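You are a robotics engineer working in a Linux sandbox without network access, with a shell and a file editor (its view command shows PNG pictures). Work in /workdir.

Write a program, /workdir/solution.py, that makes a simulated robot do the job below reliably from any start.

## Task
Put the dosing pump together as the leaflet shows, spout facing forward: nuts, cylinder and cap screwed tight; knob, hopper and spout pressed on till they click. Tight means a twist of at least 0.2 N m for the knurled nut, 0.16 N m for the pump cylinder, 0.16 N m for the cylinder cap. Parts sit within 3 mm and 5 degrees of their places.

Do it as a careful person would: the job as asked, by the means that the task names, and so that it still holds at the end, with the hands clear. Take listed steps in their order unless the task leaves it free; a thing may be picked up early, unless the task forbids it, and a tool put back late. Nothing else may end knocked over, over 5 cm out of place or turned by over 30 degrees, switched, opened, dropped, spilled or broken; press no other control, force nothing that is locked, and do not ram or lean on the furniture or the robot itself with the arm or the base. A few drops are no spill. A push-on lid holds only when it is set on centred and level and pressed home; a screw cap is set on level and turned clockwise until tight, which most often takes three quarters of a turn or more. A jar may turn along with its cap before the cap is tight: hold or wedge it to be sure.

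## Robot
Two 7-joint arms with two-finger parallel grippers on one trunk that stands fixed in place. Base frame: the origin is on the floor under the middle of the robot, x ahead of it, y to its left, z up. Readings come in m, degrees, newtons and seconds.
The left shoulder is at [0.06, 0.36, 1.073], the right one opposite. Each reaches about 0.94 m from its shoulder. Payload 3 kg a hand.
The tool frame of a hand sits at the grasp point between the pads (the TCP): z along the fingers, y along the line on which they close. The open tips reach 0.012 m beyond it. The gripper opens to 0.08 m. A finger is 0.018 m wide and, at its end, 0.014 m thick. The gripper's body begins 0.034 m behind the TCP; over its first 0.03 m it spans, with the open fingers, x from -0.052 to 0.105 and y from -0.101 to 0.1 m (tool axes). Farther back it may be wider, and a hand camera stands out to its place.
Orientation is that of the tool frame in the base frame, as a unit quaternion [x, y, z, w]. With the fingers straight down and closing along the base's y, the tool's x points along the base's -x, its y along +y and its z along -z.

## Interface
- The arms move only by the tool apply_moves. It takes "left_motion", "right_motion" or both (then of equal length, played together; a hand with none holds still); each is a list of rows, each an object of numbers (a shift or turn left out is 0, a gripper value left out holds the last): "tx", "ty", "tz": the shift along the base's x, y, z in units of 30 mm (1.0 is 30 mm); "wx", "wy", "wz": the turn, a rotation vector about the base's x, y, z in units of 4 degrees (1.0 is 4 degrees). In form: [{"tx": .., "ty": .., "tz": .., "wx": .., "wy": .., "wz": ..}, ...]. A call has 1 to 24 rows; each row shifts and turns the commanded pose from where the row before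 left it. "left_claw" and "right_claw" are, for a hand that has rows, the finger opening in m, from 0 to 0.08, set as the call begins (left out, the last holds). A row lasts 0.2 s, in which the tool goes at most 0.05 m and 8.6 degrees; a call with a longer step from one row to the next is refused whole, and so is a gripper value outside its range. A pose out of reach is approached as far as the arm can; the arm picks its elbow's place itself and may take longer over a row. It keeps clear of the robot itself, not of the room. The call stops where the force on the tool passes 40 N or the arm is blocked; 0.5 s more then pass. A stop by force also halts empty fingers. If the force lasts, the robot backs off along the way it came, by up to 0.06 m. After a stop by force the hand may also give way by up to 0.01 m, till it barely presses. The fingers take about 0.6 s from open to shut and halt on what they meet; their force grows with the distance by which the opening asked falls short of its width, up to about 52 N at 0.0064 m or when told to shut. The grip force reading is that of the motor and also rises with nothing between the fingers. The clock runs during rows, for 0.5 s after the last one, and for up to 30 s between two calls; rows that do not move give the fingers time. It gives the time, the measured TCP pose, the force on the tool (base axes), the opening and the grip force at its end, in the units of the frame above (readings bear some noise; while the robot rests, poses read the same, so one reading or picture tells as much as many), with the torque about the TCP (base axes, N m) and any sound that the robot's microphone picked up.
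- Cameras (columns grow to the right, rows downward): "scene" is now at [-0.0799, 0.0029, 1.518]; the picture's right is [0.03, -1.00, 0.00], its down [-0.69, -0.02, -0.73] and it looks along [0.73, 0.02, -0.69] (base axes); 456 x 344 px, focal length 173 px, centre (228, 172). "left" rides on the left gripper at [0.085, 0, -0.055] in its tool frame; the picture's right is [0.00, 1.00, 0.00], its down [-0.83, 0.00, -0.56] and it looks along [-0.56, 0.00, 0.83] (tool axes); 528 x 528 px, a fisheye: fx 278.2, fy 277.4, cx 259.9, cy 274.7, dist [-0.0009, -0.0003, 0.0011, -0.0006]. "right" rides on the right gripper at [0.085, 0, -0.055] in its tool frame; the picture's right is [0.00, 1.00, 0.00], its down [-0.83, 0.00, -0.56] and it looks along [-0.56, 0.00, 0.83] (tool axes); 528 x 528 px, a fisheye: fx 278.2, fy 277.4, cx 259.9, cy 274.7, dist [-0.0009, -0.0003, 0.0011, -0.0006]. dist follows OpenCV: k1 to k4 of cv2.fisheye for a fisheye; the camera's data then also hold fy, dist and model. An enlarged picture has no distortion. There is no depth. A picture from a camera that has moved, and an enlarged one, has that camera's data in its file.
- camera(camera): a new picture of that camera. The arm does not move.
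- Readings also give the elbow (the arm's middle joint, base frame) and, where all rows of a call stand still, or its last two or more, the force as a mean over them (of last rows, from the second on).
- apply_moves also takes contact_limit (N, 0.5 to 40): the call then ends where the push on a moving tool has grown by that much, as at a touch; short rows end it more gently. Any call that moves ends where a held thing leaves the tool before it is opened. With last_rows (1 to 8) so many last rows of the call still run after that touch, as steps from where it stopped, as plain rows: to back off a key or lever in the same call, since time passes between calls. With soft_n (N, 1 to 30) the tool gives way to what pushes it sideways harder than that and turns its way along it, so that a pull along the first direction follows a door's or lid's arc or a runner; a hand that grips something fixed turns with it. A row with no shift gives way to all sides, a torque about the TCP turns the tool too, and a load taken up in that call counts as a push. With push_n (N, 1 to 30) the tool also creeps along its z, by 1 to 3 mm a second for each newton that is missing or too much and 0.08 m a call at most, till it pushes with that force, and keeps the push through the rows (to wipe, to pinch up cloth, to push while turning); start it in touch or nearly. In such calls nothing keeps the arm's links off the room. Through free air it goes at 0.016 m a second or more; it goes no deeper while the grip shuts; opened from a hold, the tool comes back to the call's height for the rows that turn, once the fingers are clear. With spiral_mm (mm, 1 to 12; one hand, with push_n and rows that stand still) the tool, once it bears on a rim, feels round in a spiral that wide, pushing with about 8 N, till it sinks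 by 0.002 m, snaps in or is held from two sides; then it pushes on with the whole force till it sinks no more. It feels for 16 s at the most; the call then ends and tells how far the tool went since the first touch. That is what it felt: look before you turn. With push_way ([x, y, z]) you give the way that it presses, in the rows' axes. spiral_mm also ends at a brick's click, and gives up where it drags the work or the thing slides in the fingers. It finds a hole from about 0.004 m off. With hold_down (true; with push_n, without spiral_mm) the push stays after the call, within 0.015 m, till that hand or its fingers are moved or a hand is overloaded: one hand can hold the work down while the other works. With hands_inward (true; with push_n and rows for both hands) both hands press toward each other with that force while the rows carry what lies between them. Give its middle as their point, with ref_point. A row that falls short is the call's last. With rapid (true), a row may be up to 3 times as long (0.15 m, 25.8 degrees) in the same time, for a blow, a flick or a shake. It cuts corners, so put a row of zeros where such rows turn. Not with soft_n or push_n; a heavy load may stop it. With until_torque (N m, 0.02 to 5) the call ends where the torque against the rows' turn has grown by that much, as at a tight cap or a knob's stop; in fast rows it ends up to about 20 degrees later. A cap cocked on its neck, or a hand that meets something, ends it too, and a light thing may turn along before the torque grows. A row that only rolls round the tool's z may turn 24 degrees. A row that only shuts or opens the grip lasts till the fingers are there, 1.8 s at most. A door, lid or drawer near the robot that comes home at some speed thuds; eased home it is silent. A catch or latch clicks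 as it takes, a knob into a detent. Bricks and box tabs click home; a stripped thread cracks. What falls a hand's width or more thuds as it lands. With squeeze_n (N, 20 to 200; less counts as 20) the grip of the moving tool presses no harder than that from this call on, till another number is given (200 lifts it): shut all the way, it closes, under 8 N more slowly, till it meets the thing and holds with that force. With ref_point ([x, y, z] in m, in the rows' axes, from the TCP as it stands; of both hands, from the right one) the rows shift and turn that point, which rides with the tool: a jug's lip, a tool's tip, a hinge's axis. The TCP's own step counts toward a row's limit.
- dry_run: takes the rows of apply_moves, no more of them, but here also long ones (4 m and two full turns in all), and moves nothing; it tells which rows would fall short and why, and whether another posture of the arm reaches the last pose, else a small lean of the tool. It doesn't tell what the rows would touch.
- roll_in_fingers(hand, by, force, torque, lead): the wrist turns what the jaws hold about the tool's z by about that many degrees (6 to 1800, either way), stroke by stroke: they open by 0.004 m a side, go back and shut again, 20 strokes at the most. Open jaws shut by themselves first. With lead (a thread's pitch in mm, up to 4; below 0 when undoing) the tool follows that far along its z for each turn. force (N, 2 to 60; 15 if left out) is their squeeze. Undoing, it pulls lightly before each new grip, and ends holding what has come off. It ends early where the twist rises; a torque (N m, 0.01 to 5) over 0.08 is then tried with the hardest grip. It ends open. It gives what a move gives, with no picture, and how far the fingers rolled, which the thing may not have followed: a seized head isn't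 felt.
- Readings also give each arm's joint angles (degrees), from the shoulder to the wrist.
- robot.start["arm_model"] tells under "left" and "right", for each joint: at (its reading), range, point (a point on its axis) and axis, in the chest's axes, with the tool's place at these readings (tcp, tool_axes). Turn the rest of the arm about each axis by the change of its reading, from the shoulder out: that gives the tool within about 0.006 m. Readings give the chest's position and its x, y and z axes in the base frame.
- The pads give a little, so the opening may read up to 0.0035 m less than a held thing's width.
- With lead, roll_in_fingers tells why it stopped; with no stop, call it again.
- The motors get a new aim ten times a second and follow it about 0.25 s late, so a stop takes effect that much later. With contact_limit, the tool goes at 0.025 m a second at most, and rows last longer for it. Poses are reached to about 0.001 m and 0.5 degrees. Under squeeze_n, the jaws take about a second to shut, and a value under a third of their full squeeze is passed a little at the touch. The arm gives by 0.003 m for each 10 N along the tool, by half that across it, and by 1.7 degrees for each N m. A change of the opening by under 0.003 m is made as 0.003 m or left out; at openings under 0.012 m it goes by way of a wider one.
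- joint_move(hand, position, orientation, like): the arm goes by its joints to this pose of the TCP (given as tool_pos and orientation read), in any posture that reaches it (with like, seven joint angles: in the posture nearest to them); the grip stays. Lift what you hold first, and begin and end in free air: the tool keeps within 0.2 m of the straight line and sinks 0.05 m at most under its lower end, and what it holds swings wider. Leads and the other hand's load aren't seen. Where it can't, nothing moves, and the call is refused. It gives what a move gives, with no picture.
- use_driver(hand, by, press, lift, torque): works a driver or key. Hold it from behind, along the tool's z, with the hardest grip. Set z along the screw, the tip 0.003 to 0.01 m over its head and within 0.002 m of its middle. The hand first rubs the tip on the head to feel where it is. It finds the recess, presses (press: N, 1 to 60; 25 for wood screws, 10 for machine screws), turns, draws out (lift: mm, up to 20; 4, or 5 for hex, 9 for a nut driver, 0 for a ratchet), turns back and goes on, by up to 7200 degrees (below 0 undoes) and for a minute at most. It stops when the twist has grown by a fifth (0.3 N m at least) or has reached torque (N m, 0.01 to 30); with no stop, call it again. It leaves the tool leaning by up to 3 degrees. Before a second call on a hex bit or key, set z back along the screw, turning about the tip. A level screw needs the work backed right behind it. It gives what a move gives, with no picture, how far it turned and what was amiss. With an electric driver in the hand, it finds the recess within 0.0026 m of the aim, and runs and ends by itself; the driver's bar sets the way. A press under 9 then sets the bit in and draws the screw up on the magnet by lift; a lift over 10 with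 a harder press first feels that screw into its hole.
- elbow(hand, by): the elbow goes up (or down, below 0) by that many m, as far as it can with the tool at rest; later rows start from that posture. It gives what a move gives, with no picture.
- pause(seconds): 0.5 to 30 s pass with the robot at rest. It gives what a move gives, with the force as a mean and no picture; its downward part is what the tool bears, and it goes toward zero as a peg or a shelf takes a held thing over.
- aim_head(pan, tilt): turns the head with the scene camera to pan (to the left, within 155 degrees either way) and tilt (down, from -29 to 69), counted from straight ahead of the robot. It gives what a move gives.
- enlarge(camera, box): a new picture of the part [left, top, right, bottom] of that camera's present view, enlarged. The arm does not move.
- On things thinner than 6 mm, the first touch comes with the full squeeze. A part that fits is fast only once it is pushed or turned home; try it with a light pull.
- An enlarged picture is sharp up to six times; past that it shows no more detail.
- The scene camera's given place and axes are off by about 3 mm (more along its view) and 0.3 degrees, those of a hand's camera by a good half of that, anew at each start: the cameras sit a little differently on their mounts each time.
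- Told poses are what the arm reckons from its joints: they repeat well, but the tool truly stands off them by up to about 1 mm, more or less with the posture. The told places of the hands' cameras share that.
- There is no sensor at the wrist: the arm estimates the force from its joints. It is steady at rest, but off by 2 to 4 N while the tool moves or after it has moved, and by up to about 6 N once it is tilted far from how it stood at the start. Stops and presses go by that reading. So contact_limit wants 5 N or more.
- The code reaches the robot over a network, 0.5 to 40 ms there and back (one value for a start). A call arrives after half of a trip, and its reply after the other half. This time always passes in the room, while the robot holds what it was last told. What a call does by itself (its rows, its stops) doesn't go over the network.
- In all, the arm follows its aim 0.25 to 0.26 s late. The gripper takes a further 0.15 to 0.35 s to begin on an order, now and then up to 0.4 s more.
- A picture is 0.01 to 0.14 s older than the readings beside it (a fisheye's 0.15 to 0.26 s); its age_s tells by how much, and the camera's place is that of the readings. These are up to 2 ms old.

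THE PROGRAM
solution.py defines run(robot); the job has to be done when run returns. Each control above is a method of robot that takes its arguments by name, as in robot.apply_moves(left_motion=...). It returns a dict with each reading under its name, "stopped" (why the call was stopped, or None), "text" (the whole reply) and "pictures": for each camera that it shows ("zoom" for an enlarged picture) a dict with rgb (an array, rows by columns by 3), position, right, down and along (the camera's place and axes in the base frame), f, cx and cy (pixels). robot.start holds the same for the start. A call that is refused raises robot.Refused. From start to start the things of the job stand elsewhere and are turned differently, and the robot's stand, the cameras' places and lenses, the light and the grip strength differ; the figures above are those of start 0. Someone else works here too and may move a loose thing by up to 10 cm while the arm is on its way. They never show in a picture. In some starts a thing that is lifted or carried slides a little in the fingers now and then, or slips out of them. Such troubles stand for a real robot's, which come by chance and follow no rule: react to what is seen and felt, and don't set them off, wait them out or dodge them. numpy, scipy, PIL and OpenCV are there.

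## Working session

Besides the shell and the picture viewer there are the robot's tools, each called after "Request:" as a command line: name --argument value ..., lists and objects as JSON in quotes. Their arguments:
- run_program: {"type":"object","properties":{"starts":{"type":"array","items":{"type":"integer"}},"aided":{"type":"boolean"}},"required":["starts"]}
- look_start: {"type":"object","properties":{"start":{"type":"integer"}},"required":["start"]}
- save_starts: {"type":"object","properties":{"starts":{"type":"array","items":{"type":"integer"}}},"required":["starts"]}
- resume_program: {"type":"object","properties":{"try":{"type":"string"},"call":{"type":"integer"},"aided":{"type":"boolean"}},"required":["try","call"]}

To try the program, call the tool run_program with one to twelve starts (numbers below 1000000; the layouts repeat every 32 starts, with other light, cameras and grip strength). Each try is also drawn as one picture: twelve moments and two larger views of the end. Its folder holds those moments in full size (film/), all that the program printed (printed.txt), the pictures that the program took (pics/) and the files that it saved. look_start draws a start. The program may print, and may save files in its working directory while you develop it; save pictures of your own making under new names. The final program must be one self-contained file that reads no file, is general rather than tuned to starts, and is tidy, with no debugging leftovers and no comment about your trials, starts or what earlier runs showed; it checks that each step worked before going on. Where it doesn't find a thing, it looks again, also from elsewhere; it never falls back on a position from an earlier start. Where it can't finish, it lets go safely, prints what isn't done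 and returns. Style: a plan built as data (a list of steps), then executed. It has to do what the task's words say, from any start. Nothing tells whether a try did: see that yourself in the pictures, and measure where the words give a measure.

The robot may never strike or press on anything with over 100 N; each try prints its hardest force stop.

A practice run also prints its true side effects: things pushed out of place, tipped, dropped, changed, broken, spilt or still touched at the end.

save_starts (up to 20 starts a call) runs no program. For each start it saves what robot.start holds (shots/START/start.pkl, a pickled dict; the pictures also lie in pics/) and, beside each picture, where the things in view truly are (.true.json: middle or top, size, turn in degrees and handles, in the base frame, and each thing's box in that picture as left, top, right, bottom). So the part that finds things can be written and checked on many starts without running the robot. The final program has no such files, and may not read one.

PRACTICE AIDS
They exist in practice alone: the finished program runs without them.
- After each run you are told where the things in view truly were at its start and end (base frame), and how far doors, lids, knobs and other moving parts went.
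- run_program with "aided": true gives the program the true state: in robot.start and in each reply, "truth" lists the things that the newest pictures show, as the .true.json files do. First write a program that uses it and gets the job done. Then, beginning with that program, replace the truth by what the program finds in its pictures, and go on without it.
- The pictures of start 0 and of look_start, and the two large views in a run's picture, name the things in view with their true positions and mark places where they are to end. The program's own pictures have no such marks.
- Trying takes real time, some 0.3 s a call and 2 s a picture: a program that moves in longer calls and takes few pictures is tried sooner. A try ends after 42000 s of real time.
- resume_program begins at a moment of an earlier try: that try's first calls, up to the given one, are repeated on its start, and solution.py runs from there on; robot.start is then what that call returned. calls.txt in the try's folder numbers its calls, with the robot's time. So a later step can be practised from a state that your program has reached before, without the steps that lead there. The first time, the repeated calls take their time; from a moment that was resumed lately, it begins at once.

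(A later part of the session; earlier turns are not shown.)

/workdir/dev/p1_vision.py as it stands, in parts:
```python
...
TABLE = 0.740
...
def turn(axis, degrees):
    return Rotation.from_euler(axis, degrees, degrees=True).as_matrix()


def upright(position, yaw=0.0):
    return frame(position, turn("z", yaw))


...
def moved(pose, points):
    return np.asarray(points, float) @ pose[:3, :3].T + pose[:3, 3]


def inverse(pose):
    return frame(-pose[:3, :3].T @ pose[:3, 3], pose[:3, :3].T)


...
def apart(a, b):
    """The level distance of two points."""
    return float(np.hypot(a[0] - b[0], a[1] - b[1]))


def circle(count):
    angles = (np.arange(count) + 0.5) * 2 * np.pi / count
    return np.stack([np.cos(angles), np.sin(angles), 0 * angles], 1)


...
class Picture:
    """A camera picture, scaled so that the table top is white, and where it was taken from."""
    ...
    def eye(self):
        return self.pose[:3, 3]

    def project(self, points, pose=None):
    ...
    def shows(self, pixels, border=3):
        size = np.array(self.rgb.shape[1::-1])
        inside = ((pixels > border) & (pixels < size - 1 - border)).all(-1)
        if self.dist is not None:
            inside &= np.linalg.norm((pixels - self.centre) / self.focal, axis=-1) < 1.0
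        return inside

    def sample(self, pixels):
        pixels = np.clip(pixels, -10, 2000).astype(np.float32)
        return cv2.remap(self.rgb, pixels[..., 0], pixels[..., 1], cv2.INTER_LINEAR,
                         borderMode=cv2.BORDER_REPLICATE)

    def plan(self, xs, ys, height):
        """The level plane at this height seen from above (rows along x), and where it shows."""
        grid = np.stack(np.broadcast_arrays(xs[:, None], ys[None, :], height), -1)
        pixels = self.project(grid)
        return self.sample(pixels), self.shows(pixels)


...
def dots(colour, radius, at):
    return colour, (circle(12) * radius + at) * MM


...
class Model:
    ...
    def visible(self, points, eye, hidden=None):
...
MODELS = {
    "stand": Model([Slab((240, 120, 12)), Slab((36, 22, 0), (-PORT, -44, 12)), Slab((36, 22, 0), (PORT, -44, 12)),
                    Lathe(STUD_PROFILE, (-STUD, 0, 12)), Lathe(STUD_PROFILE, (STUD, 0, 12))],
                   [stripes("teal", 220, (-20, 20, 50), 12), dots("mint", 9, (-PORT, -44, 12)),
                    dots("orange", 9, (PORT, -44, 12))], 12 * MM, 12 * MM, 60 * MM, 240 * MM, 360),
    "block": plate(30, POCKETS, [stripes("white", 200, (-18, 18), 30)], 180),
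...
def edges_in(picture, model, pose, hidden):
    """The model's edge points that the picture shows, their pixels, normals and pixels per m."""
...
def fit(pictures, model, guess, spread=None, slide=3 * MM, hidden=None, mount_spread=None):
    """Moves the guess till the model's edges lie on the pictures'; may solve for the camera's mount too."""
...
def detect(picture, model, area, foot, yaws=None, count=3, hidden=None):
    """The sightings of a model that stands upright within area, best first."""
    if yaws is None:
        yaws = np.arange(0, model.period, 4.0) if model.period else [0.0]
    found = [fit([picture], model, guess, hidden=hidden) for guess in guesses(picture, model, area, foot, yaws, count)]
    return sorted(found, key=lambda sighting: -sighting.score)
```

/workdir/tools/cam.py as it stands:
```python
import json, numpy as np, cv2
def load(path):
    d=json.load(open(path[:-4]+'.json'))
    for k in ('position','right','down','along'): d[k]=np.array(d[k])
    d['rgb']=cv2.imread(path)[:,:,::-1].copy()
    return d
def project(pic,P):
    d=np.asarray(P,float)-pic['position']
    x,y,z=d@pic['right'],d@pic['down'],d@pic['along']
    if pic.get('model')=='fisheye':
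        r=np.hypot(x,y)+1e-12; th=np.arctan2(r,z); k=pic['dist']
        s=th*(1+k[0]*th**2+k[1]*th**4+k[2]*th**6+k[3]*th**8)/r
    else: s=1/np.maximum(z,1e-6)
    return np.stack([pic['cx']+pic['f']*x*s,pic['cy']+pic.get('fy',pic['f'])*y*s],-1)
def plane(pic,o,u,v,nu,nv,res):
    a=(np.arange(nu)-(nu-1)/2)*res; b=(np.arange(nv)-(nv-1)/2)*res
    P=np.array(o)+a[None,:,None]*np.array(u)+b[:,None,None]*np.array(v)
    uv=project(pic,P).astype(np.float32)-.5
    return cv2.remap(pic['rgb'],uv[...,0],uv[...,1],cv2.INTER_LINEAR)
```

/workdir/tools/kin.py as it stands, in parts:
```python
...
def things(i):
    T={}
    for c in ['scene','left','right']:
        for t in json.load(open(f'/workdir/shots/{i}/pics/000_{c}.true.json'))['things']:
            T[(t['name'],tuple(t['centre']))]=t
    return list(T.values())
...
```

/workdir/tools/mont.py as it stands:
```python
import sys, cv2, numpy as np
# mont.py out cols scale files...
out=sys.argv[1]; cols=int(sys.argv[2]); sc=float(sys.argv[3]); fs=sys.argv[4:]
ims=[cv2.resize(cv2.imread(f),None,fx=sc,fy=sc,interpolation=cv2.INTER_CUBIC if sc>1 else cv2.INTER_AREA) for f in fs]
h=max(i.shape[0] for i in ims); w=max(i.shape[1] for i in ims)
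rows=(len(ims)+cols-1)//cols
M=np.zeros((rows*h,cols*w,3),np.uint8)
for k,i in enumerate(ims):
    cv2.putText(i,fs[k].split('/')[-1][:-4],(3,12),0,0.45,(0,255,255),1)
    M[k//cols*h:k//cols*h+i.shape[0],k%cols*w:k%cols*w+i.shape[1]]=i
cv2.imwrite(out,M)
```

Request:
run_program --starts '[1,2,4,5,8,9,13,18,21,23,28,30]' --aided true

```text
start 1: the program ran to its end; ended at 4 s after 4 calls; force stops 0; side effects: none; picture: runs/008_start1/film.png
truly, at the start (base frame, m): pump stand middle [0.776, 0.034, 0.78], turned 71.0 degrees; valve block middle [0.81, 0.416, 0.76], turned -13.0 degrees; pump gasket middle [0.792, 0.337, 0.758], turned -13.0 degrees; valve cover middle [0.774, 0.258, 0.755], turned -13.0 degrees; valve seat middle [0.772, -0.204, 0.757], turned -92.0 degrees; valve ball middle [0.706, -0.201, 0.753], turned -92.0 degrees; valve seat middle [0.77, -0.28, 0.757], turned -92.0 degrees; valve ball middle [0.704, -0.277, 0.753], turned -92.0 degrees; pump piston middle [0.901, -0.284, 0.795], turned -92.0 degrees; knurled nut middle [0.701, -0.353, 0.754], turned -92.0 degrees; knurled nut middle [0.767, -0.356, 0.754], turned -92.0 degrees; pump cylinder middle [0.904, -0.208, 0.783], turned -92.0 degrees; cylinder cap middle [0.838, -0.206, 0.753], turned -92.0 degrees; piston knob middle [0.836, -0.282, 0.756], turned -92.0 degrees; pump hopper middle [0.899, -0.36, 0.791], turned -92.0 degrees; pump spout middle [0.828, -0.372, 0.767], turned -2.0 degrees
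truly, at the end (base frame, m): pump stand middle [0.776, 0.034, 0.78], turned 71.0 degrees; valve block middle [0.81, 0.416, 0.76], turned -13.0 degrees; pump gasket middle [0.792, 0.337, 0.758], turned -13.0 degrees; valve cover middle [0.774, 0.258, 0.755], turned -13.0 degrees; valve seat middle [0.772, -0.204, 0.757], turned -92.0 degrees; valve ball middle [0.706, -0.201, 0.753], turned -92.0 degrees; valve seat middle [0.77, -0.28, 0.757], turned -92.0 degrees; valve ball middle [0.704, -0.277, 0.753], turned -92.0 degrees; pump piston middle [0.901, -0.284, 0.795], turned -92.0 degrees; knurled nut middle [0.701, -0.353, 0.754], turned -92.0 degrees; knurled nut middle [0.767, -0.356, 0.754], turned -92.0 degrees; pump cylinder middle [0.904, -0.208, 0.783], turned -92.0 degrees; cylinder cap middle [0.838, -0.206, 0.753], turned -92.0 degrees; piston knob middle [0.836, -0.282, 0.756], turned -92.0 degrees; pump hopper middle [0.899, -0.36, 0.791], turned -92.0 degrees; pump spout middle [0.828, -0.372, 0.767], turned -2.0 degrees

start 2: the program ran to its end; ended at 4 s after 4 calls; force stops 0; side effects: none; picture: runs/008_start2/film.png
truly, at the start (base frame, m): pump stand middle [0.73, 0.05, 0.78], turned -163.0 degrees; valve block middle [0.697, 0.456, 0.76], turned 24.0 degrees; pump gasket middle [0.73, 0.382, 0.758], turned 24.0 degrees; valve cover middle [0.763, 0.308, 0.755], turned 24.0 degrees; valve seat middle [0.72, -0.208, 0.757], turned -90.0 degrees; valve ball middle [0.654, -0.208, 0.753], turned -90.0 degrees; valve seat middle [0.72, -0.284, 0.757], turned -90.0 degrees; valve ball middle [0.654, -0.284, 0.753], turned -90.0 degrees; pump piston middle [0.852, -0.284, 0.795], turned -90.0 degrees; knurled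 nut middle [0.654, -0.36, 0.754], turned -90.0 degrees; knurled nut middle [0.72, -0.36, 0.754], turned -90.0 degrees; pump cylinder middle [0.852, -0.208, 0.783], turned -90.0 degrees; cylinder cap middle [0.786, -0.208, 0.753], turned -90.0 degrees; piston knob middle [0.786, -0.284, 0.756], turned -90.0 degrees; pump hopper middle [0.852, -0.36, 0.791], turned -90.0 degrees; pump spout middle [0.781, -0.374, 0.767], turned 0.0 degrees
truly, at the end (base frame, m): pump stand middle [0.73, 0.05, 0.78], turned -163.0 degrees; valve block middle [0.697, 0.456, 0.76], turned 24.0 degrees; pump gasket middle [0.73, 0.382, 0.758], turned 24.0 degrees; valve cover middle [0.763, 0.308, 0.755], turned 24.0 degrees; valve seat middle [0.72, -0.208, 0.757], turned -90.0 degrees; valve ball middle [0.654, -0.208, 0.753], turned -90.0 degrees; valve seat middle [0.72, -0.284, 0.757], turned -90.0 degrees; valve ball middle [0.654, -0.284, 0.753], turned -90.0 degrees; pump piston middle [0.852, -0.284, 0.795], turned -90.0 degrees; knurled nut middle [0.654, -0.36, 0.754], turned -90.0 degrees; knurled nut middle [0.72, -0.36, 0.754], turned -90.0 degrees; pump cylinder middle [0.852, -0.208, 0.783], turned -90.0 degrees; cylinder cap middle [0.786, -0.208, 0.753], turned -90.0 degrees; piston knob middle [0.786, -0.284, 0.756], turned -90.0 degrees; pump hopper middle [0.852, -0.36, 0.791], turned -90.0 degrees; pump spout middle [0.781, -0.374, 0.767], turned 0.0 degrees

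start 4: the program ran to its end; ended at 2 s after 4 calls; force stops 0; side effects: none; picture: runs/008_start4/film.png
truly, at the start (base frame, m): pump stand middle [0.819, 0.115, 0.78], turned 100.0 degrees; valve block middle [0.74, 0.522, 0.76], turned 1.0 degrees; pump gasket middle [0.741, 0.441, 0.758], turned 1.0 degrees; valve cover middle [0.743, 0.36, 0.755], turned 1.0 degrees; valve seat middle [0.728, -0.127, 0.757], turned -90.0 degrees; valve ball middle [0.662, -0.127, 0.753], turned -90.0 degrees; valve seat middle [0.729, -0.203, 0.757], turned -90.0 degrees; valve ball middle [0.663, -0.203, 0.753], turned -90.0 degrees; pump piston middle [0.861, -0.202, 0.795], turned -90.0 degrees; knurled nut middle [0.663, -0.279, 0.754], turned -90.0 degrees; knurled nut middle [0.729, -0.279, 0.754], turned -90.0 degrees; pump cylinder middle [0.86, -0.126, 0.783], turned -90.0 degrees; cylinder cap middle [0.794, -0.126, 0.753], turned -90.0 degrees; piston knob middle [0.795, -0.202, 0.756], turned -90.0 degrees; pump hopper middle [0.861, -0.278, 0.791], turned -90.0 degrees; pump spout middle [0.791, -0.293, 0.767], turned 0.0 degrees
truly, at the end (base frame, m): pump stand middle [0.819, 0.115, 0.78], turned 100.0 degrees; valve block middle [0.74, 0.522, 0.76], turned 1.0 degrees; pump gasket middle [0.741, 0.441, 0.758], turned 1.0 degrees; valve cover middle [0.743, 0.36, 0.755], turned 1.0 degrees; valve seat middle [0.728, -0.127, 0.757], turned -90.0 degrees; valve ball middle [0.662, -0.127, 0.753], turned -90.0 degrees; valve seat middle [0.729, -0.203, 0.757], turned -90.0 degrees; valve ball middle [0.663, -0.203, 0.753], turned -90.0 degrees; pump piston middle [0.861, -0.202, 0.795], turned -90.0 degrees; knurled nut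 middle [0.663, -0.279, 0.754], turned -90.0 degrees; knurled nut middle [0.729, -0.279, 0.754], turned -90.0 degrees; pump cylinder middle [0.86, -0.126, 0.783], turned -90.0 degrees; cylinder cap middle [0.794, -0.126, 0.753], turned -90.0 degrees; piston knob middle [0.795, -0.202, 0.756], turned -90.0 degrees; pump hopper middle [0.861, -0.278, 0.791], turned -90.0 degrees; pump spout middle [0.791, -0.293, 0.767], turned 0.0 degrees

start 5: the program ran to its end; ended at 4 s after 4 calls; force stops 0; side effects: none; picture: runs/008_start5/film.png
truly, at the start (base frame, m): pump stand middle [0.81, 0.02, 0.78], turned 95.0 degrees; valve block middle [0.729, 0.372, 0.76], turned 2.0 degrees; pump gasket middle [0.732, 0.291, 0.758], turned 2.0 degrees; valve cover middle [0.734, 0.21, 0.755], turned 2.0 degrees; valve seat middle [0.717, -0.185, 0.757], turned -99.0 degrees; valve ball middle [0.652, -0.174, 0.753], turned -99.0 degrees; valve seat middle [0.705, -0.26, 0.757], turned -99.0 degrees; valve ball middle [0.64, -0.25, 0.753], turned -99.0 degrees; pump piston middle [0.835, -0.281, 0.795], turned -99.0 degrees; knurled nut middle [0.628, -0.325, 0.754], turned -99.0 degrees; knurled nut middle [0.693, -0.335, 0.754], turned -99.0 degrees; pump cylinder middle [0.847, -0.206, 0.783], turned -99.0 degrees; cylinder cap middle [0.782, -0.195, 0.753], turned -99.0 degrees; piston knob middle [0.77, -0.27, 0.756], turned -99.0 degrees; pump hopper middle [0.823, -0.356, 0.791], turned -99.0 degrees; pump spout middle [0.751, -0.359, 0.767], turned -9.0 degrees
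truly, at the end (base frame, m): pump stand middle [0.81, 0.02, 0.78], turned 95.0 degrees; valve block middle [0.729, 0.372, 0.76], turned 2.0 degrees; pump gasket middle [0.732, 0.291, 0.758], turned 2.0 degrees; valve cover middle [0.734, 0.21, 0.755], turned 2.0 degrees; valve seat middle [0.717, -0.185, 0.757], turned -99.0 degrees; valve ball middle [0.652, -0.174, 0.753], turned -99.0 degrees; valve seat middle [0.705, -0.26, 0.757], turned -99.0 degrees; valve ball middle [0.64, -0.25, 0.753], turned -99.0 degrees; pump piston middle [0.835, -0.281, 0.795], turned -99.0 degrees; knurled nut middle [0.628, -0.325, 0.754], turned -99.0 degrees; knurled nut middle [0.693, -0.335, 0.754], turned -99.0 degrees; pump cylinder middle [0.847, -0.206, 0.783], turned -99.0 degrees; cylinder cap middle [0.782, -0.195, 0.753], turned -99.0 degrees; piston knob middle [0.77, -0.27, 0.756], turned -99.0 degrees; pump hopper middle [0.823, -0.356, 0.791], turned -99.0 degrees; pump spout middle [0.751, -0.359, 0.767], turned -9.0 degrees

start 8: the program ran to its end; ended at 3 s after 4 calls; force stops 0; side effects: none; picture: runs/008_start8/film.png
truly, at the start (base frame, m): pump stand middle [0.795, 0.14, 0.78], turned 74.0 degrees; valve block middle [0.804, 0.541, 0.76], turned -25.0 degrees; pump gasket middle [0.771, 0.468, 0.758], turned -25.0 degrees; valve cover middle [0.737, 0.394, 0.755], turned -25.0 degrees; valve seat middle [0.732, -0.064, 0.757], turned -87.0 degrees; valve ball middle [0.666, -0.067, 0.753], turned -87.0 degrees; valve seat middle [0.736, -0.139, 0.757], turned -87.0 degrees; valve ball middle [0.67, -0.143, 0.753], turned -87.0 degrees; pump piston middle [0.868, -0.133, 0.795], turned -87.0 degrees; knurled nut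 middle [0.674, -0.219, 0.754], turned -87.0 degrees; knurled nut middle [0.74, -0.215, 0.754], turned -87.0 degrees; pump cylinder middle [0.864, -0.057, 0.783], turned -87.0 degrees; cylinder cap middle [0.798, -0.06, 0.753], turned -87.0 degrees; piston knob middle [0.802, -0.136, 0.756], turned -87.0 degrees; pump hopper middle [0.872, -0.209, 0.791], turned -87.0 degrees; pump spout middle [0.801, -0.227, 0.767], turned 3.0 degrees
truly, at the end (base frame, m): pump stand middle [0.795, 0.14, 0.78], turned 74.0 degrees; valve block middle [0.804, 0.541, 0.76], turned -25.0 degrees; pump gasket middle [0.771, 0.468, 0.758], turned -25.0 degrees; valve cover middle [0.737, 0.394, 0.755], turned -25.0 degrees; valve seat middle [0.732, -0.064, 0.757], turned -87.0 degrees; valve ball middle [0.666, -0.067, 0.753], turned -87.0 degrees; valve seat middle [0.736, -0.139, 0.757], turned -87.0 degrees; valve ball middle [0.67, -0.143, 0.753], turned -87.0 degrees; pump piston middle [0.868, -0.133, 0.795], turned -87.0 degrees; knurled nut middle [0.674, -0.219, 0.754], turned -87.0 degrees; knurled nut middle [0.74, -0.215, 0.754], turned -87.0 degrees; pump cylinder middle [0.864, -0.057, 0.783], turned -87.0 degrees; cylinder cap middle [0.798, -0.06, 0.753], turned -87.0 degrees; piston knob middle [0.802, -0.136, 0.756], turned -87.0 degrees; pump hopper middle [0.872, -0.209, 0.791], turned -87.0 degrees; pump spout middle [0.801, -0.227, 0.767], turned 3.0 degrees

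start 9: the program ran to its end; ended at 4 s after 4 calls; force stops 0; side effects: none; picture: runs/008_start9/film.png
truly, at the start (base frame, m): pump stand middle [0.768, 0.025, 0.78], turned -6.0 degrees; valve block middle [0.684, 0.417, 0.76], turned 26.0 degrees; pump gasket middle [0.72, 0.345, 0.758], turned 26.0 degrees; valve cover middle [0.756, 0.272, 0.755], turned 26.0 degrees; valve seat middle [0.698, -0.208, 0.757], turned -84.0 degrees; valve ball middle [0.633, -0.215, 0.753], turned -84.0 degrees; valve seat middle [0.707, -0.284, 0.757], turned -84.0 degrees; valve ball middle [0.641, -0.291, 0.753], turned -84.0 degrees; pump piston middle [0.838, -0.269, 0.795], turned -84.0 degrees; knurled nut middle [0.65, -0.367, 0.754], turned -84.0 degrees; knurled nut middle [0.715, -0.359, 0.754], turned -84.0 degrees; pump cylinder middle [0.83, -0.194, 0.783], turned -84.0 degrees; cylinder cap middle [0.764, -0.201, 0.753], turned -84.0 degrees; piston knob middle [0.772, -0.276, 0.756], turned -84.0 degrees; pump hopper middle [0.846, -0.345, 0.791], turned -84.0 degrees; pump spout middle [0.778, -0.367, 0.767], turned 6.0 degrees
truly, at the end (base frame, m): pump stand middle [0.768, 0.025, 0.78], turned -6.0 degrees; valve block middle [0.684, 0.417, 0.76], turned 26.0 degrees; pump gasket middle [0.72, 0.345, 0.758], turned 26.0 degrees; valve cover middle [0.756, 0.272, 0.755], turned 26.0 degrees; valve seat middle [0.698, -0.208, 0.757], turned -84.0 degrees; valve ball middle [0.633, -0.215, 0.753], turned -84.0 degrees; valve seat middle [0.707, -0.284, 0.757], turned -84.0 degrees; valve ball middle [0.641, -0.291, 0.753], turned -84.0 degrees; pump piston middle [0.838, -0.269, 0.795], turned -84.0 degrees; knurled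 nut middle [0.65, -0.367, 0.754], turned -84.0 degrees; knurled nut middle [0.715, -0.359, 0.754], turned -84.0 degrees; pump cylinder middle [0.83, -0.194, 0.783], turned -84.0 degrees; cylinder cap middle [0.764, -0.201, 0.753], turned -84.0 degrees; piston knob middle [0.772, -0.276, 0.756], turned -84.0 degrees; pump hopper middle [0.846, -0.345, 0.791], turned -84.0 degrees; pump spout middle [0.778, -0.367, 0.767], turned 6.0 degrees

start 13: the program ran to its end; ended at 5 s after 4 calls; force stops 0; side effects: none; picture: runs/008_start13/film.png
truly, at the start (base frame, m): pump stand middle [0.717, 0.01, 0.78], turned -22.0 degrees; valve block middle [0.79, 0.399, 0.76], turned -6.0 degrees; pump gasket middle [0.781, 0.319, 0.758], turned -6.0 degrees; valve cover middle [0.773, 0.238, 0.755], turned -6.0 degrees; valve seat middle [0.777, -0.223, 0.757], turned -108.0 degrees; valve ball middle [0.714, -0.202, 0.753], turned -108.0 degrees; valve seat middle [0.753, -0.295, 0.757], turned -108.0 degrees; valve ball middle [0.691, -0.274, 0.753], turned -108.0 degrees; pump piston middle [0.879, -0.336, 0.795], turned -108.0 degrees; knurled nut middle [0.667, -0.347, 0.754], turned -108.0 degrees; knurled nut middle [0.73, -0.367, 0.754], turned -108.0 degrees; pump cylinder middle [0.902, -0.264, 0.783], turned -108.0 degrees; cylinder cap middle [0.84, -0.243, 0.753], turned -108.0 degrees; piston knob middle [0.816, -0.316, 0.756], turned -108.0 degrees; pump hopper middle [0.855, -0.408, 0.791], turned -108.0 degrees; pump spout middle [0.783, -0.4, 0.767], turned -18.0 degrees
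truly, at the end (base frame, m): pump stand middle [0.717, 0.01, 0.78], turned -22.0 degrees; valve block middle [0.79, 0.399, 0.76], turned -6.0 degrees; pump gasket middle [0.781, 0.319, 0.758], turned -6.0 degrees; valve cover middle [0.773, 0.238, 0.755], turned -6.0 degrees; valve seat middle [0.777, -0.223, 0.757], turned -108.0 degrees; valve ball middle [0.714, -0.202, 0.753], turned -108.0 degrees; valve seat middle [0.753, -0.295, 0.757], turned -108.0 degrees; valve ball middle [0.691, -0.274, 0.753], turned -108.0 degrees; pump piston middle [0.879, -0.336, 0.795], turned -108.0 degrees; knurled nut middle [0.667, -0.347, 0.754], turned -108.0 degrees; knurled nut middle [0.73, -0.367, 0.754], turned -108.0 degrees; pump cylinder middle [0.902, -0.264, 0.783], turned -108.0 degrees; cylinder cap middle [0.84, -0.243, 0.753], turned -108.0 degrees; piston knob middle [0.816, -0.316, 0.756], turned -108.0 degrees; pump hopper middle [0.855, -0.408, 0.791], turned -108.0 degrees; pump spout middle [0.783, -0.4, 0.767], turned -18.0 degrees

start 18: the program crashed; ended at 0 s after 1 calls; force stops 0; side effects: none; picture: runs/008_start18/film.png
truly, at the start (base frame, m): pump stand middle [0.746, 0.103, 0.78], turned 14.0 degrees; valve block middle [0.731, 0.508, 0.76], turned 1.0 degrees; pump gasket middle [0.733, 0.427, 0.758], turned 1.0 degrees; valve cover middle [0.735, 0.346, 0.755], turned 1.0 degrees; valve seat middle [0.692, -0.155, 0.757], turned -78.0 degrees; valve ball middle [0.628, -0.169, 0.753], turned -78.0 degrees; valve seat middle [0.709, -0.229, 0.757], turned -78.0 degrees; valve ball middle [0.644, -0.244, 0.753], turned -78.0 degrees; pump piston middle [0.838, -0.201, 0.795], turned -78.0 degrees;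 knurled nut middle [0.661, -0.318, 0.754], turned -78.0 degrees; knurled nut middle [0.725, -0.303, 0.754], turned -78.0 degrees; pump cylinder middle [0.821, -0.127, 0.783], turned -78.0 degrees; cylinder cap middle [0.757, -0.141, 0.753], turned -78.0 degrees; piston knob middle [0.773, -0.215, 0.756], turned -78.0 degrees; pump hopper middle [0.854, -0.275, 0.791], turned -78.0 degrees; pump spout middle [0.788, -0.305, 0.767], turned 12.0 degrees
truly, at the end (base frame, m): pump stand middle [0.746, 0.103, 0.78], turned 14.0 degrees; valve block middle [0.731, 0.508, 0.76], turned 1.0 degrees; pump gasket middle [0.733, 0.427, 0.758], turned 1.0 degrees; valve cover middle [0.735, 0.346, 0.755], turned 1.0 degrees; valve seat middle [0.692, -0.155, 0.757], turned -78.0 degrees; valve ball middle [0.628, -0.169, 0.753], turned -78.0 degrees; valve seat middle [0.709, -0.229, 0.757], turned -78.0 degrees; valve ball middle [0.644, -0.244, 0.753], turned -78.0 degrees; pump piston middle [0.838, -0.201, 0.795], turned -78.0 degrees; knurled nut middle [0.661, -0.318, 0.754], turned -78.0 degrees; knurled nut middle [0.725, -0.303, 0.754], turned -78.0 degrees; pump cylinder middle [0.821, -0.127, 0.783], turned -78.0 degrees; cylinder cap middle [0.757, -0.141, 0.753], turned -78.0 degrees; piston knob middle [0.773, -0.215, 0.756], turned -78.0 degrees; pump hopper middle [0.854, -0.275, 0.791], turned -78.0 degrees; pump spout middle [0.788, -0.305, 0.767], turned 12.0 degrees
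Traceback (most recent call last):
  File "solution.py", line 39, in run
    b.call('apply_moves',left_motion=l+[{}]*(n-len(l)),right_motion=r+[{}]*(n-len(r)))
    ~~~~~~^^^^^^^^^^^^^^^^^^^^^^^^^^^^^^^^^^^^^^^^^^^^^^^^^^^^^^^^^^^^^^^^^^^^^^^^^^^^
  File "solution.py", line 11, in call
    r=getattr(s.r,name)(**k); s.n+=1
Refused: the rows must be a list of 1 to 24 entries

start 21: the program ran to its end; ended at 3 s after 4 calls; force stops 0; side effects: none; picture: runs/008_start21/film.png
truly, at the start (base frame, m): pump stand middle [0.736, 0.161, 0.78], turned 142.0 degrees; valve block middle [0.735, 0.554, 0.76], turned 10.0 degrees; pump gasket middle [0.749, 0.474, 0.758], turned 10.0 degrees; valve cover middle [0.763, 0.394, 0.755], turned 10.0 degrees; valve seat middle [0.739, -0.082, 0.757], turned -109.0 degrees; valve ball middle [0.676, -0.061, 0.753], turned -109.0 degrees; valve seat middle [0.715, -0.154, 0.757], turned -109.0 degrees; valve ball middle [0.652, -0.133, 0.753], turned -109.0 degrees; pump piston middle [0.84, -0.196, 0.795], turned -109.0 degrees; knurled nut middle [0.628, -0.205, 0.754], turned -109.0 degrees; knurled nut middle [0.69, -0.226, 0.754], turned -109.0 degrees; pump cylinder middle [0.864, -0.124, 0.783], turned -109.0 degrees; cylinder cap middle [0.801, -0.103, 0.753], turned -109.0 degrees; piston knob middle [0.777, -0.175, 0.756], turned -109.0 degrees; pump hopper middle [0.815, -0.268, 0.791], turned -109.0 degrees; pump spout middle [0.743, -0.259, 0.767], turned -19.0 degrees
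truly, at the end (base frame, m): pump stand middle [0.736, 0.161, 0.78], turned 142.0 degrees; valve block middle [0.735, 0.554, 0.76], turned 10.0 degrees; pump gasket middle [0.749, 0.474, 0.758], turned 10.0 degrees; valve cover middle [0.763, 0.394, 0.755], turned 10.0 degrees; valve seat middle [0.739, -0.082, 0.757], turned -109.0 degrees; valve ball middle [0.676, -0.061, 0.753], turned -109.0 degrees; valve seat middle [0.715, -0.154, 0.757], turned -109.0 degrees; valve ball middle [0.652, -0.133, 0.753], turned -109.0 degrees; pump piston middle [0.84, -0.196, 0.795], turned -109.0 degrees; knurled nut middle [0.628, -0.205, 0.754], turned -109.0 degrees; knurled nut middle [0.69, -0.226, 0.754], turned -109.0 degrees; pump cylinder middle [0.864, -0.124, 0.783], turned -109.0 degrees; cylinder cap middle [0.801, -0.103, 0.753], turned -109.0 degrees; piston knob middle [0.777, -0.175, 0.756], turned -109.0 degrees; pump hopper middle [0.815, -0.268, 0.791], turned -109.0 degrees; pump spout middle [0.743, -0.259, 0.767], turned -19.0 degrees

start 23: the program ran to its end; ended at 3 s after 4 calls; force stops 0; side effects: none; picture: runs/008_start23/film.png
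truly, at the start (base frame, m): pump stand middle [0.768, 0.151, 0.78], turned -100.0 degrees; valve block middle [0.824, 0.523, 0.76], turned -5.0 degrees; pump gasket middle [0.817, 0.442, 0.758], turned -5.0 degrees; valve cover middle [0.809, 0.361, 0.755], turned -5.0 degrees; valve seat middle [0.744, -0.095, 0.757], turned -90.0 degrees; valve ball middle [0.678, -0.095, 0.753], turned -90.0 degrees; valve seat middle [0.744, -0.171, 0.757], turned -90.0 degrees; valve ball middle [0.678, -0.171, 0.753], turned -90.0 degrees; pump piston middle [0.876, -0.171, 0.795], turned -90.0 degrees; knurled nut middle [0.678, -0.247, 0.754], turned -90.0 degrees; knurled nut middle [0.744, -0.247, 0.754], turned -90.0 degrees; pump cylinder middle [0.876, -0.095, 0.783], turned -90.0 degrees; cylinder cap middle [0.81, -0.095, 0.753], turned -90.0 degrees; piston knob middle [0.81, -0.171, 0.756], turned -90.0 degrees; pump hopper middle [0.876, -0.247, 0.791], turned -90.0 degrees; pump spout middle [0.805, -0.262, 0.767], turned 0.0 degrees
truly, at the end (base frame, m): pump stand middle [0.768, 0.151, 0.78], turned -100.0 degrees; valve block middle [0.824, 0.523, 0.76], turned -5.0 degrees; pump gasket middle [0.817, 0.442, 0.758], turned -5.0 degrees; valve cover middle [0.809, 0.361, 0.755], turned -5.0 degrees; valve seat middle [0.744, -0.095, 0.757], turned -90.0 degrees; valve ball middle [0.678, -0.095, 0.753], turned -90.0 degrees; valve seat middle [0.744, -0.171, 0.757], turned -90.0 degrees; valve ball middle [0.678, -0.171, 0.753], turned -90.0 degrees; pump piston middle [0.876, -0.171, 0.795], turned -90.0 degrees; knurled nut middle [0.678, -0.247, 0.754], turned -90.0 degrees; knurled nut middle [0.744, -0.247, 0.754], turned -90.0 degrees; pump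 cylinder middle [0.876, -0.095, 0.783], turned -90.0 degrees; cylinder cap middle [0.81, -0.095, 0.753], turned -90.0 degrees; piston knob middle [0.81, -0.171, 0.756], turned -90.0 degrees; pump hopper middle [0.876, -0.247, 0.791], turned -90.0 degrees; pump spout middle [0.805, -0.262, 0.767], turned 0.0 degrees

start 28: the program ran to its end; ended at 3 s after 4 calls; force stops 0; side effects: none; picture: runs/008_start28/film.png
truly, at the start (base frame, m): pump stand middle [0.826, 0.131, 0.78], turned -51.0 degrees; valve block middle [0.823, 0.567, 0.76], turned -14.0 degrees; pump gasket middle [0.803, 0.488, 0.758], turned -14.0 degrees; valve cover middle [0.783, 0.41, 0.755], turned -14.0 degrees; valve seat middle [0.726, -0.094, 0.757], turned -91.0 degrees; valve ball middle [0.66, -0.093, 0.753], turned -91.0 degrees; valve seat middle [0.725, -0.17, 0.757], turned -91.0 degrees; valve ball middle [0.659, -0.169, 0.753], turned -91.0 degrees; pump piston middle [0.857, -0.173, 0.795], turned -91.0 degrees; knurled nut middle [0.658, -0.245, 0.754], turned -91.0 degrees; knurled nut middle [0.724, -0.246, 0.754], turned -91.0 degrees; pump cylinder middle [0.858, -0.097, 0.783], turned -91.0 degrees; cylinder cap middle [0.792, -0.096, 0.753], turned -91.0 degrees; piston knob middle [0.791, -0.172, 0.756], turned -91.0 degrees; pump hopper middle [0.856, -0.249, 0.791], turned -91.0 degrees; pump spout middle [0.785, -0.262, 0.767], turned -1.0 degrees
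truly, at the end (base frame, m): pump stand middle [0.826, 0.131, 0.78], turned -51.0 degrees; valve block middle [0.823, 0.567, 0.76], turned -14.0 degrees; pump gasket middle [0.803, 0.488, 0.758], turned -14.0 degrees; valve cover middle [0.783, 0.41, 0.755], turned -14.0 degrees; valve seat middle [0.726, -0.094, 0.757], turned -91.0 degrees; valve ball middle [0.66, -0.093, 0.753], turned -91.0 degrees; valve seat middle [0.725, -0.17, 0.757], turned -91.0 degrees; valve ball middle [0.659, -0.169, 0.753], turned -91.0 degrees; pump piston middle [0.857, -0.173, 0.795], turned -91.0 degrees; knurled nut middle [0.658, -0.245, 0.754], turned -91.0 degrees; knurled nut middle [0.724, -0.246, 0.754], turned -91.0 degrees; pump cylinder middle [0.858, -0.097, 0.783], turned -91.0 degrees; cylinder cap middle [0.792, -0.096, 0.753], turned -91.0 degrees; piston knob middle [0.791, -0.172, 0.756], turned -91.0 degrees; pump hopper middle [0.856, -0.249, 0.791], turned -91.0 degrees; pump spout middle [0.785, -0.262, 0.767], turned -1.0 degrees

start 30: the program ran to its end; ended at 3 s after 4 calls; force stops 0; side effects: none; picture: runs/008_start30/film.png
truly, at the start (base frame, m): pump stand middle [0.805, 0.15, 0.78], turned 18.0 degrees; valve block middle [0.816, 0.472, 0.76], turned 3.0 degrees; pump gasket middle [0.82, 0.391, 0.758], turned 3.0 degrees; valve cover middle [0.825, 0.31, 0.755], turned 3.0 degrees; valve seat middle [0.746, -0.086, 0.757], turned -87.0 degrees; valve ball middle [0.68, -0.09, 0.753], turned -87.0 degrees; valve seat middle [0.75, -0.162, 0.757], turned -87.0 degrees; valve ball middle [0.684, -0.166, 0.753], turned -87.0 degrees; pump piston middle [0.882, -0.155, 0.795], turned -87.0 degrees; knurled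 nut middle [0.688, -0.242, 0.754], turned -87.0 degrees; knurled nut middle [0.754, -0.238, 0.754], turned -87.0 degrees; pump cylinder middle [0.877, -0.079, 0.783], turned -87.0 degrees; cylinder cap middle [0.812, -0.083, 0.753], turned -87.0 degrees; piston knob middle [0.816, -0.159, 0.756], turned -87.0 degrees; pump hopper middle [0.886, -0.231, 0.791], turned -87.0 degrees; pump spout middle [0.816, -0.25, 0.767], turned 3.0 degrees
truly, at the end (base frame, m): pump stand middle [0.805, 0.15, 0.78], turned 18.0 degrees; valve block middle [0.816, 0.472, 0.76], turned 3.0 degrees; pump gasket middle [0.82, 0.391, 0.758], turned 3.0 degrees; valve cover middle [0.825, 0.31, 0.755], turned 3.0 degrees; valve seat middle [0.746, -0.086, 0.757], turned -87.0 degrees; valve ball middle [0.68, -0.09, 0.753], turned -87.0 degrees; valve seat middle [0.75, -0.162, 0.757], turned -87.0 degrees; valve ball middle [0.684, -0.166, 0.753], turned -87.0 degrees; pump piston middle [0.882, -0.155, 0.795], turned -87.0 degrees; knurled nut middle [0.688, -0.242, 0.754], turned -87.0 degrees; knurled nut middle [0.754, -0.238, 0.754], turned -87.0 degrees; pump cylinder middle [0.877, -0.079, 0.783], turned -87.0 degrees; cylinder cap middle [0.812, -0.083, 0.753], turned -87.0 degrees; piston knob middle [0.816, -0.159, 0.756], turned -87.0 degrees; pump hopper middle [0.886, -0.231, 0.791], turned -87.0 degrees; pump spout middle [0.816, -0.25, 0.767], turned 3.0 degrees
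```

```bash
cd /workdir
mkdir -p data/survey data/cal; for d in runs/008_start*; do n=${d##*start}; mkdir -p data/survey/$n; cp $d/pics/00[2-9]* data/survey/$n/ 2>/dev/null; done; rmdir data/survey/18; cp runs/007_start0/pics/*zoom* data/cal; ls data/survey/1
cat > /tmp/a.py <<'E'
import sys,glob,time,os; sys.path.insert(0,'/workdir/tools'); sys.path.insert(0,'/workdir/dev')
from cam import load
from kin import things,pickle
from p1_vision import *
np.set_printoptions(precision=2,suppress=True,linewidth=200)
print([ (i,np.round(s['right_tool_pos'],2).tolist(),s['right_orientation'][0],s['left_orientation'][0]) for i in range(32) for s in [pickle.load(open(f'/workdir/shots/{i}/start.pkl','rb'))] if s['right_tool_pos'][1]<-.4 or abs(s['right_orientation'][0])>.01 or abs(s['left_orientation'][0])>.01])
def white(d):
    p=Picture(d,white=(1,1,1)); im,ok=p.plan(np.arange(.58,.9,.004),p.eye[1]+np.arange(-.3,.3,.004),TABLE)
    im=im[ok]; L=im.sum(1); return np.median(im[L>np.median(L)],0)
R={};TT={}
for i in sorted(map(int,os.listdir('/workdir/data/survey'))):
    fs=sorted(glob.glob(f'/workdir/data/survey/{i}/*.png')); D=[load(f) for f in fs]
    L=Picture(D[0],white=white(D[0])); Rr=Picture(D[1],white=white(D[1]))
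    T=things(i)
    for n,m in MODELS.items():
        tr=[t for t in T if t['name'].split()[1]==n]
        t0=time.time()
        if m.length: S=detect(L,m,((.6,.9),(-.1,.68)),tr[0]['foot_top_z'][0])
        else: S=detect(Rr,m,((.57,.95),(-.47,.02)),.745,count=5)
        TT.setdefault(n,[]).append(time.time()-t0)
        good=[];bad=[0]
        for s in S:
            e=min(apart(s.pose[:3,3],t['centre']) for t in tr)
            if e<(.005 if n!='spout' else .025): good.append(s)
            else: bad.append(s.score)
        R.setdefault(n,[]).append(('/'.join('%d'%(100*g.score) for g in good[:len(tr)]) or '--')+'(%d)'%(100*max(bad)))
for n in R: print(f'{n:9s} {np.mean(TT[n]):.1f}s',' '.join(R[n]))
E
python3 /tmp/a.py; python3 tools/mont.py /tmp/m.png 3 1 data/survey/1/*.png data/survey/21/*.png
```

```text
002_left.json
002_left.png
003_right.json
003_right.png
004_zoom.json
004_zoom.png
[(18, [0.34, -0.67, 1.01], 0.0, 0.001), (22, [0.55, -0.4, 1.04], 0.001, 0.001)]
stand     2.1s --(78) 71(23) 66(15) 64(15) 68(21) 61(25) 67(15) 71(18) 71(27) 38(10) 63(25)
block     0.7s 86(49) 79(40) 84(42) 74(34) 80(38) 71(35) 78(41) 88(43) 83(42) 80(38) 78(56)
gasket    0.6s 84(44) 83(41) 87(42) 85(45) 84(41) 80(43) 81(45) 90(45) 86(48) 79(46) 74(43)
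cover     1.8s 77(32) 62(18) 83(38) 78(20) 82(16) 73(18) 59(16) 76(16) 75(18) 69(17) 68(24)
seat      0.2s 82/81(30) 79/69(21) 81/79(11) 85/84(13) 88/84(18) 78/72(15) 73/31(22) 73/69(17) 83/80(18) 76/74(12) 85/80(19)
ball      0.2s --(68) --(59) 21(53) 51(55) 64/47(56) 53(55) --(65) 52/33(53) 43/40(60) --(51) 35/34(57)
nut       0.2s 70/67(53) --(62) 56/22(38) 65/60(39) 51/39(34) 51/47(52) 52/47(48) 37/28(40) 34/24(32) 46(39) 46(39)
cylinder  0.3s 60(26) 57(41) 52(27) 66(30) 62(20) 59(28) --(44) 42(23) 55(21) 43(30) 56(16)
piston    0.3s --(45) 60(38) 62(38) 67(27) 70(27) 65(12) 68(22) 62(13) 66(14) 60(32) 73(33)
cap       0.2s 71(40) 68(33) 76(35) 67(43) 81(39) 49(28) 16(31) 56(38) 79(38) 62(39) 73(43)
knob      0.2s 21(36) 0(41) 75(39) 0(39) 96(39) 0(45) 0(33) 83(64) 89(40) 18(27) 88(25)
hopper    0.3s 13(20) --(45) 59(24) 61(20) 65(26) 50(17) 54(21) 33(14) 56(23) 50(19) 63(24)
spout     0.2s 93(54) --(71) 79(54) 91(43) 86(44) 89(52) 90(50) 71(52) 77(40) --(44) 83(31)
```

View /tmp/m.png

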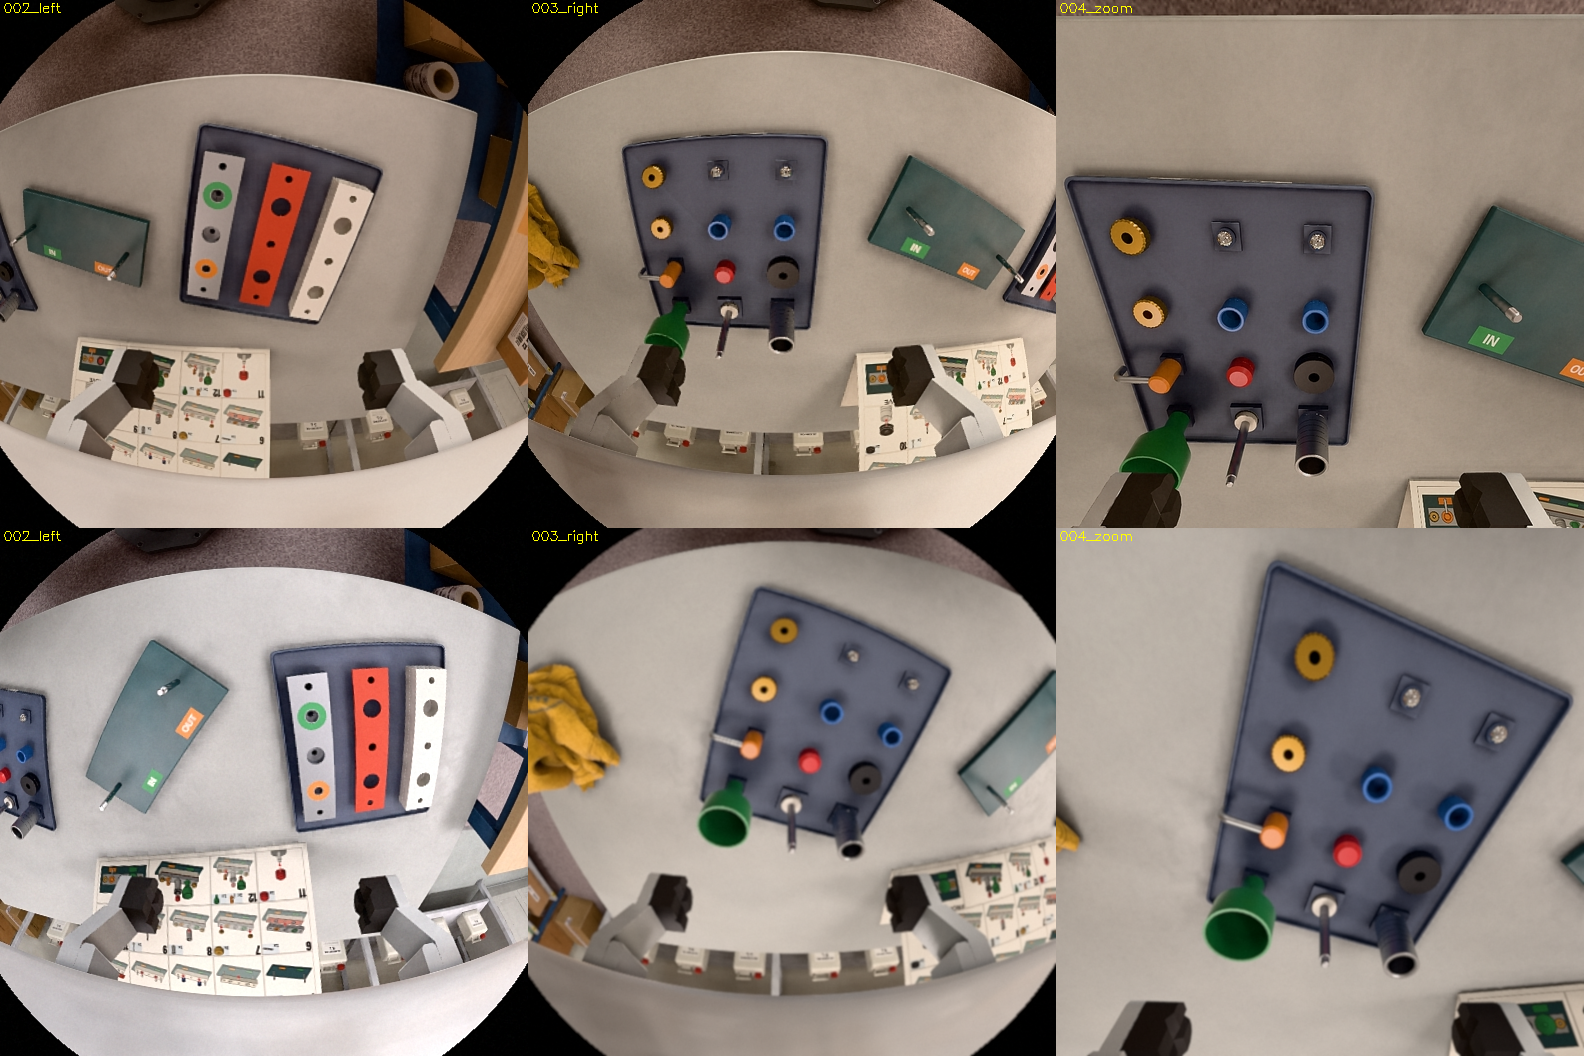

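```bash
cd /workdir; cat > tools/common.py <<'E'
import sys,glob,time,os; sys.path.insert(0,'/workdir/tools'); sys.path.insert(0,'/workdir/dev')
from cam import load
from kin import things,pickle
from p1_vision import *
np.set_printoptions(precision=2,suppress=True,linewidth=200)
def white(d):
    p=Picture(d,white=(1,1,1)); im,ok=p.plan(np.arange(.58,.9,.004),p.eye[1]+np.arange(-.3,.3,.004),TABLE)
    im=im[ok]; L=im.sum(1); return np.median(im[L>np.median(L)],0)
def true_pose(t):
    c=np.array(t['centre']); n=t['name'].split()[1]
    if n=='spout': c=c+turn('z',t['yaw'])@[0.0046,0.0144,0]
    return upright([c[0],c[1],t['foot_top_z'][0] if n!='spout' else .745],t['yaw'] if MODELS[n].length else 0)
def draw(p,model,pose,im=None,hidden=None,k=1):
    if im is None: im=cv2.resize(np.clip(p.rgb*175,0,255).astype(np.uint8),None,fx=k,fy=k,interpolation=cv2.INTER_CUBIC)
    for q in edges_in(p,model,pose,hidden)[1]: cv2.circle(im,tuple(np.round((q+.5)*k-.5).astype(int).tolist()),1,(255,0,255),-1)
    return im
E
cat > /tmp/a.py <<'E'
import sys; sys.path.insert(0,'/workdir/tools')
from common import *
S={}
extra={'ball':[dots('ring',10.5,(0,0,5)),dots('tray',22,(0,0,0))],'nut':[dots('hole',1.5,(0,0,18))],'knob':[dots('side',13,(0,0,12))],'spout':[dots('side',10,(0,0,30))],'hopper':[dots('side',28,(0,0,75))],'cap':[dots('side',20.5,(0,0,8))],'cylinder':[dots('side',17,(0,0,50))],'piston':[dots('side',5,(0,0,50))]}
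for i in sorted(map(int,os.listdir('/workdir/data/survey'))):
    fs=sorted(glob.glob(f'/workdir/data/survey/{i}/*.png')); D=[load(f) for f in fs]
    L=Picture(D[0],white=white(D[0])); Z=Picture(D[2],white=white(D[1]))
    for t in things(i):
        n=t['name'].split()[1]; m=MODELS[n]; p=L if m.length else Z
        s=fit([p],m,true_pose(t),slide=.005)
        if s.support<.35: continue
        S.setdefault(n+' support',[]).append([[s.support]*3])
        for c,pts in m.paint+extra.get(n,[]):
            px=p.project(moved(s.pose,pts)); ok=p.shows(px)&m.visible(pts,moved(inverse(s.pose),p.eye))
            if ok.sum()<2: continue
            hsv=cv2.cvtColor(p.sample(px[ok][None]),cv2.COLOR_RGB2HSV)[0]; hsv[:,0]=(hsv[:,0]+60)%360-60
            S.setdefault(n+' '+c,[]).append(hsv)
for k,v in sorted(S.items()):
    a=np.vstack(v); q=np.percentile(a,[4,50,96],0)
    print(f'{k:17s}',len(v),*( [q[:,0]] if 'support' in k else ['H',q[:,0].round(),'S',q[:,1],'V',q[:,2]]))
E
python3 /tmp/a.py
```

```text
ball grey         21 H [-18.  20. 260.] S [0.01 0.05 0.15] V [0.54 0.82 1.02]
ball ring         21 H [222. 226. 235.] S [0.14 0.26 0.32] V [0.35 0.52 0.64]
ball support      21 [0.4  0.52 0.61]
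ball tray         21 H [222. 225. 231.] S [0.2  0.24 0.26] V [0.58 0.67 0.75]
block support     11 [0.72 0.8  0.88]
block white       11 H [-12.  26. 251.] S [0.   0.02 0.03] V [1.14 1.22 1.35]
cap black         11 H [-47.  12. 287.] S [0.02 0.07 0.2 ] V [0.25 0.28 0.61]
cap side          11 H [220. 235. 264.] S [0.15 0.51 0.8 ] V [0.04 0.1  0.32]
cap support       11 [0.56 0.72 0.78]
cover grey        11 H [208. 234. 255.] S [0.02 0.04 0.06] V [0.79 1.   1.22]
cover mint        11 H [134. 137. 139.] S [0.41 0.47 0.52] V [0.85 0.92 0.96]
cover orange      11 H [22. 24. 30.] S [0.48 0.58 0.78] V [1.11 1.19 1.26]
cover support     11 [0.61 0.75 0.83]
cylinder black    11 H [-27.  22. 277.] S [0.07 0.33 0.75] V [0.03 0.08 0.18]
cylinder grey     11 H [-38. 226. 277.] S [0.01 0.03 0.07] V [0.68 0.9  1.2 ]
cylinder side     11 H [219. 229. 253.] S [0.03 0.2  0.44] V [0.23 0.36 0.74]
cylinder support  11 [0.51 0.59 0.69]
gasket red        11 H [ 6.  8. 11.] S [0.64 0.69 0.82] V [1.08 1.15 1.21]
gasket support    11 [0.77 0.84 0.89]
hopper green      11 H [ 53. 138. 143.] S [0.68 0.96 1.  ] V [0.15 0.29 0.5 ]
hopper side       11 H [110. 134. 143.] S [0.05 0.55 0.82] V [0.36 0.52 0.85]
hopper support    11 [0.44 0.65 0.75]
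knob red          11 H [-6. -2.  0.] S [0.29 0.53 0.69] V [1.   1.24 1.42]
knob side         11 H [-16.  -8.  -3.] S [0.46 0.85 0.95] V [0.4  0.55 0.81]
knob support      11 [0.68 0.86 0.93]
nut brass         22 H [31. 39. 41.] S [0.1  0.64 0.82] V [0.79 1.19 1.49]
nut hole          22 H [ 6. 27. 40.] S [0.88 0.98 1.  ] V [0.01 0.14 0.53]
nut support       22 [0.36 0.55 0.73]
piston side       11 H [-40. 234. 281.] S [0.08 0.26 0.41] V [0.28 0.38 0.62]
piston support    11 [0.57 0.67 0.75]
piston white      11 H [-11.  22.  33.] S [0.01 0.03 0.06] V [0.93 1.21 1.4 ]
seat blue         22 H [216. 218. 221.] S [0.42 0.58 0.65] V [0.87 1.1  1.22]
seat support      22 [0.71 0.8  0.86]
spout orange      11 H [ 15.  22. 226.] S [0.2  0.48 0.67] V [0.61 1.27 1.49]
spout side        11 H [18. 28. 33.] S [0.46 0.78 0.96] V [0.49 0.74 1.16]
spout support     11 [0.55 0.83 0.91]
stand mint        11 H [131. 137. 148.] S [0.21 0.3  0.43] V [0.68 0.87 1.02]
stand orange      11 H [19. 24. 28.] S [0.26 0.43 0.62] V [0.9  1.12 1.25]
stand support     11 [0.62 0.68 0.77]
stand teal        11 H [184. 193. 199.] S [0.11 0.18 0.31] V [0.44 0.61 0.78]
```

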